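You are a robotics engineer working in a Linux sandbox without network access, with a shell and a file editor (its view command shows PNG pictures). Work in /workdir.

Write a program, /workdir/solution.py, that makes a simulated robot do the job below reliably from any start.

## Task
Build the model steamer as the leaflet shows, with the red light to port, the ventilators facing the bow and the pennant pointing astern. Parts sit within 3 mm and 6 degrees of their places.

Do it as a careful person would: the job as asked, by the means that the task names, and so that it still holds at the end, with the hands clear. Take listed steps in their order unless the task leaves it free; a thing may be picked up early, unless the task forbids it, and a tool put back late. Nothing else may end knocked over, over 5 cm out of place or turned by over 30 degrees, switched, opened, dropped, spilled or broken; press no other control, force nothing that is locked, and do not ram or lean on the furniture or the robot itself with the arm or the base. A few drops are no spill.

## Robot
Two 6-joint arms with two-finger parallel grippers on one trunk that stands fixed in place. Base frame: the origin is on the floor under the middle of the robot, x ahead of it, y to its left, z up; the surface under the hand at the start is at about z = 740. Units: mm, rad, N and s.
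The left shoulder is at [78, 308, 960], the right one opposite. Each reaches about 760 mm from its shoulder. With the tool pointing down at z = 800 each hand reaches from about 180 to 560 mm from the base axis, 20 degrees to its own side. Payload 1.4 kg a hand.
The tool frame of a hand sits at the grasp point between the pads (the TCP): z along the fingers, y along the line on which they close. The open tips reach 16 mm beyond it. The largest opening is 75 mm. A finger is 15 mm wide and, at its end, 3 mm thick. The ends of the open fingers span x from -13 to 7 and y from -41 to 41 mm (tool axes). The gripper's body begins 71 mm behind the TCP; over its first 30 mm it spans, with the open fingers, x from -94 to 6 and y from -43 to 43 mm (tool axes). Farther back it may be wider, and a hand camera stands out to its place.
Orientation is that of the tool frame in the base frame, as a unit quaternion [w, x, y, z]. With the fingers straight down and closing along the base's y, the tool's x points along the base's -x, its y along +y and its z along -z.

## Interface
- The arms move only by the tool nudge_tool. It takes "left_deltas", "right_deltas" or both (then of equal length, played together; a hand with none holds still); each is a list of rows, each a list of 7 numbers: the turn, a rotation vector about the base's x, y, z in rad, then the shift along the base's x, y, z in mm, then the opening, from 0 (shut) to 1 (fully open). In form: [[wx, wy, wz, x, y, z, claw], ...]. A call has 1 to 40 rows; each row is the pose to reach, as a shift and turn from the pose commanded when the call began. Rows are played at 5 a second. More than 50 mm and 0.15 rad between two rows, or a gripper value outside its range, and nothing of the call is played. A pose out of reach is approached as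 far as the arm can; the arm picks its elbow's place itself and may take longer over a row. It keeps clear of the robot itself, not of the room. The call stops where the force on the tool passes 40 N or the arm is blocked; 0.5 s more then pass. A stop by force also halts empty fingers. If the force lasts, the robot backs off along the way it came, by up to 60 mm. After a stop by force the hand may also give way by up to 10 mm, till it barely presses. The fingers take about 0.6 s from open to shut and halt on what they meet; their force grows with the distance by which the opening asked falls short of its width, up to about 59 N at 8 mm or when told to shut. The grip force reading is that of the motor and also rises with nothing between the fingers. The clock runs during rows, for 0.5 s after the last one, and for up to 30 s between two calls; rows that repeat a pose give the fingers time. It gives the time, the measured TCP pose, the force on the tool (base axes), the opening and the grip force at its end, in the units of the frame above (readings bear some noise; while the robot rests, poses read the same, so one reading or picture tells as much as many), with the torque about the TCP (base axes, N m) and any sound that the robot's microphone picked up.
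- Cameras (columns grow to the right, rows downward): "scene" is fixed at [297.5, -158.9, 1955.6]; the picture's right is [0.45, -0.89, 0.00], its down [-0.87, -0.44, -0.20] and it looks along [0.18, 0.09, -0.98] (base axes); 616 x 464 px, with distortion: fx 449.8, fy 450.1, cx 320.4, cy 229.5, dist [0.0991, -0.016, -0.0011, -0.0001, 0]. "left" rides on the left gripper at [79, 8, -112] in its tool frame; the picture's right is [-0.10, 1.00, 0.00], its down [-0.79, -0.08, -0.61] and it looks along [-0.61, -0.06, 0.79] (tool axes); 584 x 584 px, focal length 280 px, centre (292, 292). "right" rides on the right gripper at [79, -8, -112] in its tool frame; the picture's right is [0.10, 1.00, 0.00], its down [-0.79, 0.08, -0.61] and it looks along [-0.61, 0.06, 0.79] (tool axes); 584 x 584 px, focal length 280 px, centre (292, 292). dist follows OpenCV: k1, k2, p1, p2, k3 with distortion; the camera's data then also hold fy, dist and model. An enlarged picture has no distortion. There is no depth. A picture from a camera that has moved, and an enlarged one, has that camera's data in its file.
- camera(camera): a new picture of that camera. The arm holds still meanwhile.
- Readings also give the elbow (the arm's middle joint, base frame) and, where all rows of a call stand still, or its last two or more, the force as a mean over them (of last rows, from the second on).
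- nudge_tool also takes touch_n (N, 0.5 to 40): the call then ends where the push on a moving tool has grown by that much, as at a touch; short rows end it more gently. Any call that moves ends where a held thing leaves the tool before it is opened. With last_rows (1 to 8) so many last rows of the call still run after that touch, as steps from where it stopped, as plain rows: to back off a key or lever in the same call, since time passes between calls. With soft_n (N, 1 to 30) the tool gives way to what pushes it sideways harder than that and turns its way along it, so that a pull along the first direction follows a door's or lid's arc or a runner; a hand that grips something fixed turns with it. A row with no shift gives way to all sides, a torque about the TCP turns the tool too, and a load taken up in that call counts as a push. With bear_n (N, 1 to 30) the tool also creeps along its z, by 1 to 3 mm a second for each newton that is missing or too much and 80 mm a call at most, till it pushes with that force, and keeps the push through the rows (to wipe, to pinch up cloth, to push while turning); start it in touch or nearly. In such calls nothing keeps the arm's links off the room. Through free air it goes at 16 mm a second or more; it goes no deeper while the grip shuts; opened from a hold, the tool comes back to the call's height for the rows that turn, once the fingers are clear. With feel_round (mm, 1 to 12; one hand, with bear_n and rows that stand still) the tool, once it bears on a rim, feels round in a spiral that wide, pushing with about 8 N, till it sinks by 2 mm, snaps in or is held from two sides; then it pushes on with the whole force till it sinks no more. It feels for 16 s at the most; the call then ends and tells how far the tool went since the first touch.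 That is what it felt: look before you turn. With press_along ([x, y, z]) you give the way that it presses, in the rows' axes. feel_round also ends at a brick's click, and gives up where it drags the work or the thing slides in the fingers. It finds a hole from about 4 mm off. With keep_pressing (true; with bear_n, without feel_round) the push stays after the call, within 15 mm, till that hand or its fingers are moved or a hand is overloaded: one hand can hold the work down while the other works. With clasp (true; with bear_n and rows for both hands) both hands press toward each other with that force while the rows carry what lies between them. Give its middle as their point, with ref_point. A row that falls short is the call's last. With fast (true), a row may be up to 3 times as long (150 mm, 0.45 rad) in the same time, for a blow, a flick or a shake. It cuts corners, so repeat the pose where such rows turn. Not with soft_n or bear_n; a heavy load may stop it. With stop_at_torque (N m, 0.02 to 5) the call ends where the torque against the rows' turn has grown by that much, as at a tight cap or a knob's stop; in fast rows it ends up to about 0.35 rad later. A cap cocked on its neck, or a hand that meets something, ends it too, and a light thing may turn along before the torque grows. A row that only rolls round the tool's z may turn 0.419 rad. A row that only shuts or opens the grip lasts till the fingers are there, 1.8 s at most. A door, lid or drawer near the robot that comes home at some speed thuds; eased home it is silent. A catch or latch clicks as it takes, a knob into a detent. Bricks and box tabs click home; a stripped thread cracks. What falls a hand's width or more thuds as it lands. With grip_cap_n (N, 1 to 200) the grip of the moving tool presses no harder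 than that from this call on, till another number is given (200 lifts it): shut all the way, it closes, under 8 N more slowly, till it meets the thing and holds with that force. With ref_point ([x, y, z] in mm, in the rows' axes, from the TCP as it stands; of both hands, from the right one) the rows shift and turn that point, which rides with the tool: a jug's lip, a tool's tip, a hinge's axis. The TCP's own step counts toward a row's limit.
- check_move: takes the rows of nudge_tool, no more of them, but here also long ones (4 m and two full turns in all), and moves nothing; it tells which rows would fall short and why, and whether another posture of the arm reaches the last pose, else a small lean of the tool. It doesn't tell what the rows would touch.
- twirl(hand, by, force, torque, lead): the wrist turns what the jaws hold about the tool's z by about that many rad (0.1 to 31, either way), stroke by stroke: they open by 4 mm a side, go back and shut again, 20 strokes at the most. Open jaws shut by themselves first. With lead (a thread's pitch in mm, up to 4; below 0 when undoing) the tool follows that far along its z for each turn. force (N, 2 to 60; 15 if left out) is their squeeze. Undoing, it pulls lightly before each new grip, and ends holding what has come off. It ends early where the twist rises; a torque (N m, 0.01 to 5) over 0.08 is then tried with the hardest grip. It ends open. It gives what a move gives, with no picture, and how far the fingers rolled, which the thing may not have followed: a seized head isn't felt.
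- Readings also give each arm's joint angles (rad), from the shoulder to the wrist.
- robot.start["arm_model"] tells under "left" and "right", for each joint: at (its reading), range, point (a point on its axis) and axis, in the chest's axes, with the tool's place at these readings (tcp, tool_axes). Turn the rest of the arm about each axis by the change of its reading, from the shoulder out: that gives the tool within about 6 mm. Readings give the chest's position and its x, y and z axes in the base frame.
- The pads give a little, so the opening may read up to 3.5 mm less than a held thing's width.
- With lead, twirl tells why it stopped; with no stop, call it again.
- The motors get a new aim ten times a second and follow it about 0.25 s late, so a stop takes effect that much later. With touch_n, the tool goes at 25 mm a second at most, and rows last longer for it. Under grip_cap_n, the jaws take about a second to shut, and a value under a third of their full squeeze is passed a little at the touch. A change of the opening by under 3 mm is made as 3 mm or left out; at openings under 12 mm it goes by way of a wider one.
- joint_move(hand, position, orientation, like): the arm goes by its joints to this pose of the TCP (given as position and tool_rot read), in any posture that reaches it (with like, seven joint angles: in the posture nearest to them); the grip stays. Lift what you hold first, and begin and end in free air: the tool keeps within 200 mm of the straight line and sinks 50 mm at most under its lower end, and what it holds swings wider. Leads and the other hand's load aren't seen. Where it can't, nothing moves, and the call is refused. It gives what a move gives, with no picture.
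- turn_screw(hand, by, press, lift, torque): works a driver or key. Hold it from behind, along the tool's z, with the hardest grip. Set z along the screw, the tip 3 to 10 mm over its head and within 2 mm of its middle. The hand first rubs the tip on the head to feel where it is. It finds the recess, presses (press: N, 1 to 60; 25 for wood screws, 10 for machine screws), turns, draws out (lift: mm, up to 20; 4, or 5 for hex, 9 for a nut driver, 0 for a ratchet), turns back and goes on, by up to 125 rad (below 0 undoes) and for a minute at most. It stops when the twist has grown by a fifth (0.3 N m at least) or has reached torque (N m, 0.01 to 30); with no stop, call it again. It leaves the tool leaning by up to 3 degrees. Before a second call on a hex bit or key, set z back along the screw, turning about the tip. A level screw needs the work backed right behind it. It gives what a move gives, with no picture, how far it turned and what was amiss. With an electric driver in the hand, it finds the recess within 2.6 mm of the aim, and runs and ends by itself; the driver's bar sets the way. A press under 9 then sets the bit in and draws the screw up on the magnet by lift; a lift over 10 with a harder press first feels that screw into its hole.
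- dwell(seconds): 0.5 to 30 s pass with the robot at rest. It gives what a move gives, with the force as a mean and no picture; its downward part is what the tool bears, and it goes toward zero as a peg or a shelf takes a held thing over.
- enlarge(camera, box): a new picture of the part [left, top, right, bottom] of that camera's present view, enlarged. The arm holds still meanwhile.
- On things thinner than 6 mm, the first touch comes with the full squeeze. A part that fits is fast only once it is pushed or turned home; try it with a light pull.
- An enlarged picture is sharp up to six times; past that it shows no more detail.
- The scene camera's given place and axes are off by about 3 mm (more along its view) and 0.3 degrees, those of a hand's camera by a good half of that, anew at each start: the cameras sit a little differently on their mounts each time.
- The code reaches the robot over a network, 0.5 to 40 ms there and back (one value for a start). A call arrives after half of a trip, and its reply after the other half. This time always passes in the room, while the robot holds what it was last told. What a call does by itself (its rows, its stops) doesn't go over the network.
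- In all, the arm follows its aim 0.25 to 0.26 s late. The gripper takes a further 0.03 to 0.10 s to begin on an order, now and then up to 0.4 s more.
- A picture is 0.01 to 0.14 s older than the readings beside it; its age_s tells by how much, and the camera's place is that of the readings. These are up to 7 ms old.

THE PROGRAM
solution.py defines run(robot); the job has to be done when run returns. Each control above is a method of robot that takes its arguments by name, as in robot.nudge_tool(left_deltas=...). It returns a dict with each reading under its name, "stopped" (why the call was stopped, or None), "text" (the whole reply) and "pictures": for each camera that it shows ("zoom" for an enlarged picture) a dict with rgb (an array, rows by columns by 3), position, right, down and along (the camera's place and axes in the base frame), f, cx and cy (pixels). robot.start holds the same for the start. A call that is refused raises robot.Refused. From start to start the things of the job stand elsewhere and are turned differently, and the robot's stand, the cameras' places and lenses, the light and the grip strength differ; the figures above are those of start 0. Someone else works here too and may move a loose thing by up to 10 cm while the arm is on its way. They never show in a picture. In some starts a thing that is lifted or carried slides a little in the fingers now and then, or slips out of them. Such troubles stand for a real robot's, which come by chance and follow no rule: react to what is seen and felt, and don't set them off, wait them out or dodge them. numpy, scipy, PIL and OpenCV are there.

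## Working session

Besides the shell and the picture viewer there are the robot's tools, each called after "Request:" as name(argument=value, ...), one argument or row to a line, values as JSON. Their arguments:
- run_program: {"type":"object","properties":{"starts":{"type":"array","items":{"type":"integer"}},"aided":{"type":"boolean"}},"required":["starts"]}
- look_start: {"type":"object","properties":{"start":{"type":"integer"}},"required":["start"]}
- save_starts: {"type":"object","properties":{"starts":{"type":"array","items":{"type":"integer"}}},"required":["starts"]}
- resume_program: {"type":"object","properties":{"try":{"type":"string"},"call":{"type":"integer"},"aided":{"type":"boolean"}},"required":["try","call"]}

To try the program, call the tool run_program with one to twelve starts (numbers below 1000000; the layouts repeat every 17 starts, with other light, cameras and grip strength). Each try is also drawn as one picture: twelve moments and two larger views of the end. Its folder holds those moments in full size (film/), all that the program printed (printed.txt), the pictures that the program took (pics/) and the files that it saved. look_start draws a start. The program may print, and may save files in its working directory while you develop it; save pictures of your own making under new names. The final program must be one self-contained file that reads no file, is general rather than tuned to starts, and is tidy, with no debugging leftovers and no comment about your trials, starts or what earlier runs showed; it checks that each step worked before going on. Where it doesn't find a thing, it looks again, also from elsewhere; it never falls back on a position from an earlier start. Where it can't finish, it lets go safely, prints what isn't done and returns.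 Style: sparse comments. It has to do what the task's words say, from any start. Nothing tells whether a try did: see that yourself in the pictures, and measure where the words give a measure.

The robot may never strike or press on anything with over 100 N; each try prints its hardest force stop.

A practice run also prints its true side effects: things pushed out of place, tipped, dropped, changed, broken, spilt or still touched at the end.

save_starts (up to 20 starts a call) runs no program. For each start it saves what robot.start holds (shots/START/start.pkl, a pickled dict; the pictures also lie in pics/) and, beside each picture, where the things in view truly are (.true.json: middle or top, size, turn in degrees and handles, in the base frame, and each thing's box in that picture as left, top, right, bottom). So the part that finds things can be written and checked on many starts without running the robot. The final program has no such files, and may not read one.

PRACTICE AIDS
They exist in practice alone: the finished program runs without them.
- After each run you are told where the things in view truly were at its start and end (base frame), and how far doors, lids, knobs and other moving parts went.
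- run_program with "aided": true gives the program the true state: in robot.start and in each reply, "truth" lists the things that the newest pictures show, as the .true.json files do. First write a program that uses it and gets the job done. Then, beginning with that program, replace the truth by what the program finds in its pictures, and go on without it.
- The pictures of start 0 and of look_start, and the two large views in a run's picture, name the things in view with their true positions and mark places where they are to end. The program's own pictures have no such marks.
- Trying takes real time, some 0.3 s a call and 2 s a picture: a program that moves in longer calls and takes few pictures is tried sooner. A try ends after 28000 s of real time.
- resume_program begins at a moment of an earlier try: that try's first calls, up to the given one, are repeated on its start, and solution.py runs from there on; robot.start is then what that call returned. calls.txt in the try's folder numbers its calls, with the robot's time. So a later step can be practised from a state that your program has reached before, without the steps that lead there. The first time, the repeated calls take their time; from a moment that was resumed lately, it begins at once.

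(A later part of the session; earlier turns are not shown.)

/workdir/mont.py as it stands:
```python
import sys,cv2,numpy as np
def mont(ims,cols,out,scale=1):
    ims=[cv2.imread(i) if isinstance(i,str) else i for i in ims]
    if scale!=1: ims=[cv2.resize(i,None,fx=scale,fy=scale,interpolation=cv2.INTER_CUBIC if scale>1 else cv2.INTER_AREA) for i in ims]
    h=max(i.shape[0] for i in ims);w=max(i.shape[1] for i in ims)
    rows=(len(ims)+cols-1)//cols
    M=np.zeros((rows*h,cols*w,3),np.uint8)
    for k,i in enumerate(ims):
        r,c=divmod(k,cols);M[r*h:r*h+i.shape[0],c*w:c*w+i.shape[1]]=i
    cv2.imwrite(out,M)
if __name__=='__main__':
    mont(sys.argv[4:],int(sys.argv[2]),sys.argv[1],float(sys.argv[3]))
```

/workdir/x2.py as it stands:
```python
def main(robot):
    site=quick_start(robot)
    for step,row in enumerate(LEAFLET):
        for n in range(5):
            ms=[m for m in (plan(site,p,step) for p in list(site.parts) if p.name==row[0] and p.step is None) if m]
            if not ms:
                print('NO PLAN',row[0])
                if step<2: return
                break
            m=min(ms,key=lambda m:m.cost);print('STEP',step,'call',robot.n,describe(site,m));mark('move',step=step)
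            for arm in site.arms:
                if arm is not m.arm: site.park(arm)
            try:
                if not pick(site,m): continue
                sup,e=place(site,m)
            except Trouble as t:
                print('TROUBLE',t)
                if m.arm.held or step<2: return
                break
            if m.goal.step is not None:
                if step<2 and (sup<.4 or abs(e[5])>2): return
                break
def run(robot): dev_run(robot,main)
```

```bash
cd /workdir && cat src/i_search.py dev.py fake.py build.py x1.py
```

```text
# ---------------------------------------------------------------- searching for the parts


class View:
    """A picture, what hid the table in it, and the odds of each colour against the bare table or mat."""

    HIDDEN, ELSEWHERE, ON_TABLE, ON_MAT = range(4)

    def __init__(self, site, pic):
        self.pic = pic
        self.scale = pic.f / norm(view_centre(site, pic) - pic.T[:3, 3])
        self.open = np.ones(pic.size[::-1], np.uint8)
        self.paint(apply(site.ship, box(*TABLE, -10, -10)), self.ON_TABLE)
        self.paint(apply(site.ship, box(*MAT, 0, 0)), self.ON_MAT)
        self.cover([(site.belly, site.ship), (site.easel, site.ship), (site.ship_parts, site.ship)], self.ELSEWHERE)
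        self.cover([body[:2] for body in pic.fingers()])
        logs = np.log(pic.rgb + 6)
        feature = np.dstack([logs[..., 0] - logs[..., 1], logs[..., 2] - logs[..., 1], logs.mean(2)])
        casts = np.vstack([np.zeros((300, 3)), *[feature[::6, ::6][self.open[::6, ::6] == where] - COLOURS[colour][0]
                                                 for where, colour in ((self.ON_TABLE, 'wood'), (self.ON_MAT, 'mat'))]])
        feature -= np.clip(np.median(casts[norm(casts[:, :2], axis=1) < 0.17], 0), -0.15, 0.15).astype(np.float32)
        like = np.array([-0.5 * (((feature - np.float32(mean)) / np.float32(vary)) ** 2).sum(2) - math.log(np.prod(vary))
                         for mean, vary in COLOURS.values()])
        like[-2] -= np.where(self.open == self.ON_TABLE, 1, 20)
        self.odds = (np.clip(like - np.maximum(like[-4:].max(0), 0.5), -3, 3) * 40).astype(np.int8)

    def paint(self, points, value):
        depth = (points - self.pic.T[:3, 3]) @ self.pic.T[:3, 2] - 20
        cut = [(points[i] * depth[j] - points[j] * depth[i]) / (depth[j] - depth[i])
               for i in np.flatnonzero(depth <= 0) for j in np.flatnonzero(depth > 0)]
        points = np.array([*points[depth > 0], *cut])
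        if len(points) > 2:
            corners = cv2.convexHull(np.round(self.pic.project(points)[0]).astype(np.int32))
            cv2.fillConvexPoly(self.open, corners, value)
            cv2.polylines(self.open, [corners], True, value, 3)

    def cover(self, bodies, value=HIDDEN):
        for shape, T in bodies:
            for points in shape.solids:
                self.paint(apply(T, points), value)

    def match(self, shape, Ts, chosen):
        """For each pose: the pixels that speak for it less those against, the open pixels, and all its pixels."""
        pic = self.pic
        R = Ts[:, :3, :3].transpose(0, 2, 1)
        P = shape.skin[chosen] @ R + Ts[:, None, :3, 3]
        uv, depth = pic.project(P)
        facing = ((pic.T[:3, 3] - P) * (shape.skin_normal[chosen] @ R)).sum(2)
        area = np.maximum(facing, 0) * pic.f ** 2 / np.maximum(depth, 30) ** 3
        u, v = np.clip(uv + 0.5, 0, pic.size - 1).astype(int).transpose(2, 0, 1)
        seen = area * pic.inside(uv, 0) * (self.open[v, u] != self.HIDDEN)
        return (seen * self.odds[shape.skin_colour[chosen], v, u]).sum(1) / 120, seen.sum(1), area.sum(1)

    def seeds(self, kind):
        """Pixels around which the kind's colours gather, and how strongly."""
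        shape = kind.shape
        shares = np.bincount(shape.skin_colour, 1.2 + shape.skin_normal[:, 2])
        shares = shares / shares.sum()
        blur = self.scale * np.sort(shape.high - shape.low)[1:].mean() / 3.5
        shrink = max(1, int(blur / 2.5))
        found = 0
        for colour in np.flatnonzero(shares > 0.04):
            dense = cv2.blur(np.maximum(self.odds[colour], 0) * (self.open >= self.ON_TABLE) / np.float32(120), (shrink, shrink))
            near, far = (cv2.GaussianBlur(dense[::shrink, ::shrink], (0, 0), k * blur / shrink) for k in (1, 3))
            found = found + np.sqrt(shares[colour] * np.clip(near - 0.7 * far, 0, shares[colour]))
        peaks = np.argwhere((found >= cv2.dilate(found, np.ones((9, 9)))) & (found > 0.22))
        return [(found[v, u], np.array([u, v]) * shrink) for v, u in peaks]


def best_views(views, shape, T, count):
    """The views that show most of a body, each from another place."""
    seen = [view.match(shape, T[None], slice(0, 200))[1:] for view in views]
    chosen = []
    for i in np.argsort([-part[0] ** 2 / max(whole[0], 1e-6) for part, whole in seen]):
        fresh = all(view.pic.f != views[i].pic.f or norm(view.pic.T - views[i].pic.T) > 5 for view in chosen)
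        if fresh and len(chosen) < count and seen[i][0][0] > 0.4 * seen[i][1][0] > 0:
            chosen.append(views[i])
    return chosen


def laid(kind, Rs, places, ground):
    """Poses with these turns, the middle over these places, lowered onto the ground."""
    Ts = np.tile(np.eye(4), (len(Rs), 1, 1))
    Ts[:, :3, :3] = Rs
    Ts[:, :2, 3] = places - (Rs @ kind.shape.centre)[:, :2]
    P = kind.rim @ Rs.transpose(0, 2, 1) + Ts[:, None, :3, 3]
    Ts[:, 2, 3] = (ground.heights.ravel()[ground.cells(P)] - P[..., 2]).max(1)
    return Ts


def guesses(site, views, kind, place, ray, ground):
    """For each way of lying, the poses near a line of sight in which the kind's colours match the views best."""
    shape, yaws = kind.shape, [rz(a * DEG) for a in range(0, 360, 15)]
    groups = [[R @ rest[:3, :3] for R in yaws[:1 if kind.round and abs(rest[2, 2]) > 0.99 else None]] for rest in kind.rests]
    x, y, _ = apply(inv(site.ship), place)
    for distance, outward in ((x - MAT[0], 180), (MAT[1] - x, 0), (y - MAT[2], -90), (MAT[3] - y, 90)):
        if abs(distance) < shape.radius:
            turn = site.ship[:3, :3] @ rz(outward * DEG)
            steepest = min(30 * DEG, 16 / shape.radius)
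            groups += [[turn @ ry(k * steepest) @ turn.T @ R for R in groups[0]] for k in (0.5, 1)]
    views = best_views(views, shape, pose(place - shape.centre), 2)
    step, found = 0.22 * shape.radius, []
    grid = np.array(list(itertools.product((-2, -1, 0, 1, 2), repeat=2))) * step
    moves = np.array(list(itertools.product((-1, 0, 1), repeat=3)))
    for Rs in groups if views else []:
        height = apply(laid(kind, np.array(Rs[:1]), place[:2], ground)[0], shape.centre)[2]
        middle = place + ray * (height - place[2]) / ray[2]
        Rs, places = np.repeat(Rs, len(grid), 0), np.tile(middle[:2] + grid, (len(Rs), 1))
        for size, keep, samples in ((0.5, 6, 80), (0.3, 4, 250), (0.2, 3, 400), (0.1, 3, 400), (0, 2, 400)):
            Ts = laid(kind, Rs, places, ground)
            scores = sum(view.match(shape, Ts, slice(0, samples))[0] for view in views)
            best = []
            for i in np.argsort(-scores)[:150]:
                if len(best) < keep and not (best and kind.apart(Ts[i], Ts[best]).min() < 0.4 * shape.radius):
                    best.append(i)
            spins = np.array([rz(m * size * 15 * DEG) for m in moves[:, 2]])
            Rs, places = (spins @ Rs[best, None]).reshape(-1, 3, 3), (places[best, None] + moves[:, :2] * size * step).reshape(-1, 2)
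        found += [(scores[i] + 1e9 * (not found), Ts[i]) for i in best]
    return [T for score, T in sorted(found, key=lambda guess: -guess[0])[:7] if score > 0]


class Find:
    """A pose of a part, refined on the views, and how well they bear it out."""

    def __init__(self, site, views, name, T):
        shape = site.kinds[name].shape
        self.name, self.score, self.sure, self.T = name, -np.inf, False, T
        views, blockers = best_views(views, shape, T, 3), site.blockers(None)
        if not views:
            return
        middle = apply(T, shape.centre)
        self.T = align([view.pic for view in views], [(shape, T)], middle, spread((4, 4, 10), (4, 4, 1.5)), blockers,
                       (14, 10, 7, 5, 4, 3)[0 if shape.radius > 50 else 2:], most=150).move @ T
        sums = []
        for view in views:
            fit = align([view.pic], [(shape, self.T)], middle, spread(0.3, 0.7), blockers, (3, 2.5), most=150)
            eye, T = view.pic.T[:3, 3], fit.move @ self.T
            own = np.flatnonzero(unhidden(eye, apply(T, shape.skin[:400]), [(shape, T, 0.0)]))
            shown = own[unhidden(eye, apply(T, shape.skin[own]), blockers)]
            areas = np.r_[view.match(shape, T[None], shown)[:2]], view.match(shape, T[None], own)[2]
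            sums.append([*np.r_[areas] * shape.patch * max(1, len(shape.skin) / 400), fit.count * fit.support, fit.count])
        good, seen, whole, hits, count = np.array(sums).T
        self.colour, self.support = good.sum() / max(seen.sum(), 1), hits.sum() / max(count.sum(), 1)
        self.score = (good.sum() + 0.3 * seen.sum()) * self.support * (1 + 0.25 * self.T[2, 2])
        self.sure = self.colour > 0.1 and self.support > 0.45 and (seen / np.maximum(whole, 1)).max() > 0.55


def candidates(site, views, name, ground):
    kind = site.kinds[name]
    starts, tried = [], []
    if name in RACK_HOLES:
        starts += [site.ship @ pose(RACK_HOLES[name], rz(a * DEG)) for a in range(0, 360, 360 if kind.round else 45)]
    seeds = [(strength * view.scale ** 0.15, view, uv) for view in views for strength, uv in view.seeds(kind)]
    for _, view, uv in sorted(seeds, key=lambda seed: -seed[0]):
        ray = view.pic.rays(uv)
        place = ground.hit(view.pic.T[:3, 3], ray, min(kind.shape.centre[2], 20))
        if len(tried) < 4 and all(norm(place - other) > 0.7 * kind.shape.radius + 5 for other in tried):
            tried.append(place)
            starts += guesses(site, views, kind, place, ray, ground)
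    return [find for find in (Find(site, views, name, T) for T in starts) if find.sure]


def discover(site, views, names):
    """Finds parts of these names in the views, the most evident first; adds them to the site."""
    names = list(names)
    ground = site.room(surveyed=True)
    for view in views:
        view.cover([(p.shape, p.T) for p in site.lying()])
    for wanted in (BIG, set(names), set(names)):
        finds = [find for name in set(names) & set(wanted) for find in candidates(site, views, name, ground)]
        while finds:
            best = max(finds, key=lambda find: find.score)
            part = Part(best.name, site.kinds[best.name], best.T)
            part.find = best
            site.parts.append(part)
            names.remove(best.name)
            for view in views:
                view.cover([(part.shape, part.T)])
            finds = [find for find in finds if find is not best and find.name in names]
            near = [norm(find.T[:3, 3] - part.T[:3, 3]) < 2 * part.shape.radius + 60 for find in finds]
            finds = [Find(site, views, find.name, find.T) if again else find for find, again in zip(finds, near)]
            finds = [find for find in finds if find.sure]
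    return names
import sys,json,pickle,glob,os,time
import numpy as np
from types import SimpleNamespace as NS
np.set_printoptions(suppress=True,precision=2,linewidth=190)
for f in sorted(glob.glob('src/[a-y]_*.py')): exec(compile(open(f).read(),f,'exec'))
from mont import mont
def loaddata(f):
    d=json.load(open(f.replace('.png','.json')));d['rgb']=cv2.imread(f)[...,::-1];return d
def loadpic(f):
    p=Picture(loaddata(f));p.file=f;return p
def draw(pic,bodies,blockers=(),flip=True,scale=1,label=None):
    im=(255*(np.clip(pic.rgb[...,::-1],0,255)/255.)**.75).astype('u1').copy()
    if scale!=1: im=cv2.resize(im,None,fx=scale,fy=scale,interpolation=cv2.INTER_CUBIC)
    bs=[(b[0],b[1],0.0) for b in bodies]
    for k,(s,T,_) in enumerate(bs):
        _,P,uv,n,d=outline(pic,s,T,[*bs[:k],*bs[k+1:],*blockers],spacing=4/scale,most=2500)
        for u in uv: cv2.circle(im,tuple(np.round(((u+.5)*scale-.5)*16).astype(int)),12,(255,0,255),-1,cv2.LINE_AA,4)
    if flip: im=im[::-1,::-1].copy()
    if label: cv2.putText(im,label,(5,22),0,.7,(0,255,255),2)
    return im
def loadlog(d):
    log=pickle.load(open(d+'/log.pkl','rb'))
    fs=sorted([p for p in glob.glob(d+'/pics/*.png') if not os.path.basename(p).startswith('000_')],key=lambda p:int(os.path.basename(p).split('_')[0]))
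    es=[e for e in log if e['pics']]
    if len(fs)!=len(es): print('picture count differs',len(fs),len(es))
    for e,f in zip(es,fs): e['file']=f
    return log
def survey_dir(s): return f'runs/{"010" if s<9 else "011"}_start{s}'
def start_of(s): return pickle.load(open(f'shots/{s}/start.pkl','rb'))
NAMES={'long saloon':'saloon','brass binnacle':'binnacle','red side light':'red light','green side light':'green light','cowl ventilator':'ventilator','lookout barrel':'lamp'}
def true_part(site,t):
    name=NAMES.get(t['name'],t['name'])
    if name not in site.kinds: return None
    k=site.kinds[name];R=rz(t['yaw']*DEG)
    p=Part(name,k,pose(np.array(t['centre'])-R@k.shape.centre,R));p.tilt=t['tilt'];p.centre=np.array(t['centre']);return p
def load_views(site,s):
    V=pickle.load(open(f'views/{s}.pkl','rb'));site.ship=V['ship'];fix=V['ship']@inv(V['true'])
    truth=[p for p in (true_part(site,t) for t in pickle.load(open('truth.pkl','rb'))[s]) if p]
    for p in truth: p.T=fix@p.T;p.centre=apply(fix,p.centre)
    for v in V['views']:
        v['pics']=[loadpic(f) for f in v['files']]
        for p in v['pics']: p.T=v['T']
        v['hands']=[]
        if v['hand']:
            for p in v['pics']: p.hand=site.hand.bodies(inv(p.T)@v['tool'],v['width'],1.2)
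    return V['views'],truth
"""kinematic stand-in for the robot, no rendering"""
import pickle,json,sys,runpy,numpy as np
from types import SimpleNamespace as NS
from scipy.spatial.transform import Rotation as Rot
N=NS(**runpy.run_path('solution.py'))
class Fake:
    def __init__(s,st):
        s.start=pickle.load(open(f'shots/{st}/start.pkl','rb'))
        s.start['truth']=json.load(open(f'shots/{st}/pics/000_scene.true.json'))['things']
        s.a={h:N.Arm(s,h,None) for h in('left','right')};s.t=0
    def rd(s):
        r=dict(s.start);r['pictures']={};r['t']=s.t
        for h,a in s.a.items():
            j=a.q;sd=-a.side;T=a.foot@N.chain(j)[0]
            r[h+'_joint angles']=[sd*j[0],j[1],0,j[2],j[3],sd*j[4]+np.pi/2,sd*j[5]]
            r[h+'_position']=list(T[:3,3]);q=Rot.from_matrix(T[:3,:3]).as_quat();r[h+'_tool_rot']=[q[3],*q[:3]];r[h+'_grip_width']=a.width
        return r
    def nudge_tool(s,**kw):
        for h,A in s.a.items():
            if h+'_deltas' in kw:
                a=np.array([[0]*7]+kw[h+'_deltas']);assert len(a)<=41
                assert np.linalg.norm(np.diff(a[:,3:6],axis=0),axis=1).max()<=(150 if kw.get('fast') else 50)
                assert np.linalg.norm(np.diff(a[:,:3],axis=0),axis=1).max()<=(.45 if kw.get('fast') else .15)
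                T=N.chain(A.q)[0];T[:3,3]+=a[-1,3:6];T[:3,:3]=Rot.from_rotvec(a[-1,:3]).as_matrix()@T[:3,:3];A.q=N.unchain(T);A.width=a[-1,6]*75
                s.t+=.3+.2*len(a)
        return s.rd()
    def joint_move(s,hand,position,orientation,like):
        w,x,y,z=orientation;A=s.a[hand];A.q=N.unchain(N.inv(A.foot)@N.pose(position,Rot.from_quat([x,y,z,w]).as_matrix()));return s.rd()
    def camera(s,camera): return dict(stopped=None,pictures={camera:s.start['pictures'][camera]})
    def enlarge(s,camera,box):
        w,h=(616,464) if camera=='scene' else (584,584)
        assert 0<=box[0]<box[2]<=w and 0<=box[1]<box[3]<=h,box
        return dict(stopped=None,pictures={'zoom':s.start['pictures'][camera]})
for st in sys.argv[1:]: N.run(Fake(int(st)))
import sys,glob
tail=sys.argv[1] if len(sys.argv)>1 else None
s=''.join(open(f).read() for f in sorted(glob.glob('src/[a-y]_*.py')))
if tail: s+='\n'+open('src/zdev.py').read()+'\n'+open(tail).read()
open('solution.py','w').write(s)
print(len(s.splitlines()),'lines')
def main(robot):
    site=Site(robot)
    for arm in site.arms: site.park(arm)
    fm=[t for t in robot.start['truth'] if t['name']=='foremast'][0]['centre']
    site.ship=pose((fm[0]+240,fm[1]+230,750),rz(-math.pi/2));mark('ship',T=site.ship)
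    data=robot.camera(camera='scene')['pictures']['scene'];pic=Picture(data)
    for X in (-380,-20,340):
        uv=pic.project(apply(site.ship,box(X-200,X+200,-300,180,0,30)))[0]
        c=(uv.min(0)+uv.max(0))/2;h=((uv.max(0)-uv.min(0))/pic.size).max()*pic.size/2*.85
        h=np.minimum(h,pic.size/2);c=np.clip(c,h,pic.size-h)
        robot.enlarge(camera='scene',box=[int(v) for v in (*(c-h),*(c+h))])
    room=site.room()
    for arm in site.arms:
        s=arm.side
        for X,Y,Z,d,tilt,turn in ((-120,-110,0,400,15,0),(-390,-150,0,380,0,0),(-360,70,0,380,20,0),(-60,0,85,300,45,25*s)):
            target=apply(site.ship,(X*s,Y,Z))
            q=site.viewpoint(arm,target,d,room,tilt,turn)
            site.travel(arm,q,room,opening=75 if X!=-360 else 25)
            print(arm.hand,q/DEG,arm.pose()[:3,3],'landing',(arm.q-q)/DEG)
            mark('look',hand=arm.hand)
            arm.shoot()
            if Z==0:
                for u in (160,424): arm.enlarge(np.array([u,146.]),146)
            else: arm.enlarge(np.array([292,200.]),146)
        site.park(arm,room)
def run(robot): dev_run(robot,main)
```

```bash
cd /workdir && python3 build.py x2.py && python3 -m pyflakes solution.py 2>/dev/null | head; export OMP_NUM_THREADS=1 OPENBLAS_NUM_THREADS=1; time python3 fake.py 16 2>&1 | tail -20; cat notes.txt | head -30
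```

```text
1801 lines
calls 27 pics 14 t 47.300000000000004 cpu 10
STEP 0 call 24 saloon r w56 tilt 16>16 lean 0 at [-3.  0. 28.] lee 36/24 open +18/+18 c0.4
   refit saloon [(np.float64(-0.94), np.float64(0.1), -1895), (np.float64(-0.05), np.float64(0.13), 1825), (np.float64(0.04), np.float64(0.08), 1536), (np.float64(-0.09), np.float64(0.17), 2569)]
TROUBLE the part is not where it was
real	0m10.506s
user	0m10.053s
sys	0m0.250s
```

View /workdir/start0/pics/000_scene.png

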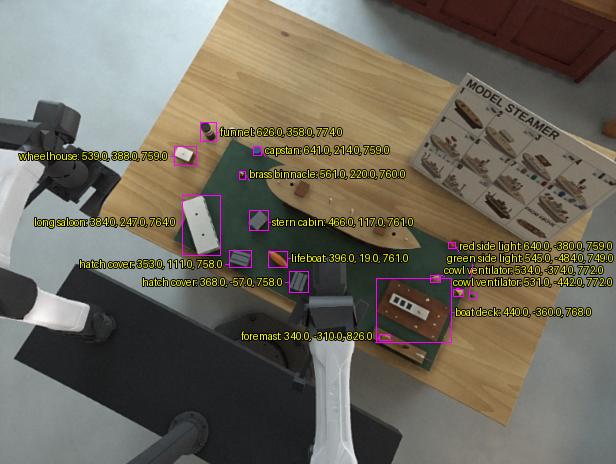

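Request:
run_program(
  starts=[16,3],
  aided=true,
)

```text
start 16: the program ran to its end; ended at 964 s after 604 calls; force stops 0; side effects: st foremast is still touched; picture: runs/012_start16/film.png
truly, at the start (base frame, mm): long saloon middle [310.0, 155.0, 764.0], turned -90.0 degrees; boat deck middle [390.0, -410.0, 768.0], turned -90.0 degrees; wheelhouse middle [621.0, 186.0, 764.0], turned -38.0 degrees; stern cabin middle [379.0, 132.0, 761.0], turned 165.0 degrees; funnel middle [628.0, 311.0, 774.0], turned -1.0 degrees; brass binnacle middle [573.0, 124.0, 760.0], turned -162.0 degrees; capstan middle [475.0, 145.0, 759.0], turned -90.0 degrees; red side light middle [562.0, -376.0, 759.0], turned -48.0 degrees; cowl ventilator middle [487.0, -405.0, 772.0], turned 180.0 degrees; lifeboat middle [433.0, -186.0, 761.0], turned 91.0 degrees; hatch cover middle [287.0, -23.0, 758.0], turned 61.0 degrees; green side light middle [648.0, -445.0, 749.0], turned 110.0 degrees; cowl ventilator middle [475.0, -439.0, 772.0], turned 131.0 degrees; lifeboat middle [407.0, 73.0, 761.0], turned -163.0 degrees; hatch cover middle [330.0, -116.0, 758.0], turned -82.0 degrees; foremast middle [290.0, -360.0, 826.0], turned -90.0 degrees
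truly, at the end (base frame, mm): long saloon middle [530.0, -125.0, 849.0], turned -90.0 degrees; boat deck middle [530.0, -125.0, 881.0], turned -90.0 degrees; wheelhouse middle [530.0, -188.0, 887.0], turned 89.0 degrees; stern cabin middle [530.0, 48.0, 846.0], turned -90.0 degrees; funnel middle [530.0, -139.0, 917.0], turned -57.0 degrees; brass binnacle middle [378.0, 49.0, 760.0], turned 143.0 degrees; red side light middle [571.0, -197.0, 877.0], turned -26.0 degrees; cowl ventilator middle [568.0, -148.0, 890.0], turned -90.0 degrees; lifeboat middle [555.0, -75.0, 877.0], turned 90.0 degrees; hatch cover middle [530.0, -12.0, 843.0], turned 90.0 degrees; green side light middle [648.0, -445.0, 749.0], turned 110.0 degrees; cowl ventilator middle [492.0, -148.0, 890.0], turned -90.0 degrees; lifeboat middle [492.0, -78.0, 879.0], turned -90.0 degrees; hatch cover middle [530.0, -238.0, 843.0], turned -90.0 degrees; foremast middle [286.0, -364.0, 827.0], turned -90.0 degrees; mainmast middle [290.0, -410.0, 822.0], turned -90.0 degrees
calls 604 pics 199 t 963.8 cpu 56

start 3: the program ran to its end; ended at 364 s after 205 calls; force stops 0; side effects: none; picture: runs/012_start3/film.png
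truly, at the start (base frame, mm): long saloon middle [380.0, 228.0, 764.0], turned -139.0 degrees; boat deck middle [440.0, -360.0, 768.0], turned -90.0 degrees; wheelhouse middle [442.0, 353.0, 759.0], turned -57.0 degrees; stern cabin middle [489.0, 112.0, 761.0], turned -95.0 degrees; funnel middle [679.0, 335.0, 774.0], turned 44.0 degrees; brass binnacle middle [559.0, 191.0, 760.0], turned 164.0 degrees; capstan middle [641.0, 201.0, 759.0], turned 93.0 degrees; red side light middle [431.0, -225.0, 759.0], turned 151.0 degrees; cowl ventilator middle [564.0, -414.0, 772.0], turned 40.0 degrees; lifeboat middle [321.0, -164.0, 761.0], turned -34.0 degrees; hatch cover middle [480.0, -176.0, 758.0], turned -145.0 degrees; green side light middle [591.0, -448.0, 759.0], turned -92.0 degrees; cowl ventilator middle [521.0, -433.0, 772.0], turned -164.0 degrees; lifeboat middle [378.0, -36.0, 761.0], turned 160.0 degrees; hatch cover middle [397.0, -162.0, 758.0], turned -71.0 degrees; foremast middle [340.0, -310.0, 826.0], turned -90.0 degrees
truly, at the end (base frame, mm): long saloon middle [580.0, -75.0, 849.0], turned -90.0 degrees; boat deck middle [580.0, -75.0, 881.0], turned -91.0 degrees; wheelhouse middle [579.0, -138.0, 887.0], turned -90.0 degrees; stern cabin middle [489.0, 112.0, 761.0], turned -95.0 degrees; funnel middle [580.0, -89.0, 917.0], turned -64.0 degrees; red side light middle [431.0, -225.0, 759.0], turned 151.0 degrees; cowl ventilator middle [564.0, -414.0, 772.0], turned 40.0 degrees; lifeboat middle [321.0, -164.0, 761.0], turned -34.0 degrees; hatch cover middle [480.0, -176.0, 758.0], turned -145.0 degrees; green side light middle [591.0, -448.0, 759.0], turned -92.0 degrees; cowl ventilator middle [521.0, -433.0, 772.0], turned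 -164.0 degrees; lifeboat middle [378.0, -36.0, 761.0], turned 160.0 degrees; hatch cover middle [397.0, -162.0, 758.0], turned -71.0 degrees; foremast middle [340.0, -310.0, 826.0], turned -90.0 degrees; mainmast middle [340.0, -360.0, 822.0], turned -90.0 degrees; lookout barrel middle [575.0, 357.0, 748.0], turned -171.0 degrees
solution.py:935: RuntimeWarning: invalid value encountered in cast
  i = np.clip((P[..., 0] - self.CORNER[0]) / self.CELL + 0.5, 0, self.SIZE[0] - 1).astype(np.int32)
solution.py:936: RuntimeWarning: invalid value encountered in cast
  j = np.clip((P[..., 1] - self.CORNER[1]) / self.CELL + 0.5, 0, self.SIZE[1] - 1).astype(np.int32)
~~~~^^^^^^^^
  File "solution.py", line 1659, in place
    site.travel(arm, arm.solve(shifted(planned, UP * (lead + HOVER)) @ inv(arm.grip)), site.room())
    ~~~~~~~~~~~^^^^^^^^^^^^^^^^^^^^^^^^^^^^^^^^^^^^^^^^^^^^^^^^^^^^^^^^^^^^^^^^^^^^^^^^^^^^^^^^^^^^
  File "solution.py", line 1080, in travel
    ends = room.clearance(np.array([arm.pose(start), arm.pose(goal)]), points)
  File "solution.py", line 953, in clearance
    out[first:first + 200] = np.max([np.minimum(n * self.CELL, steep * (P[..., 2] - level[cells]).min(1))
                                                                                    ~~~~~^^^^^^^
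IndexError: index -2147483648 is out of bounds for axis 0 with size 767520

calls 205 pics 68 t 363.7 cpu 18
```

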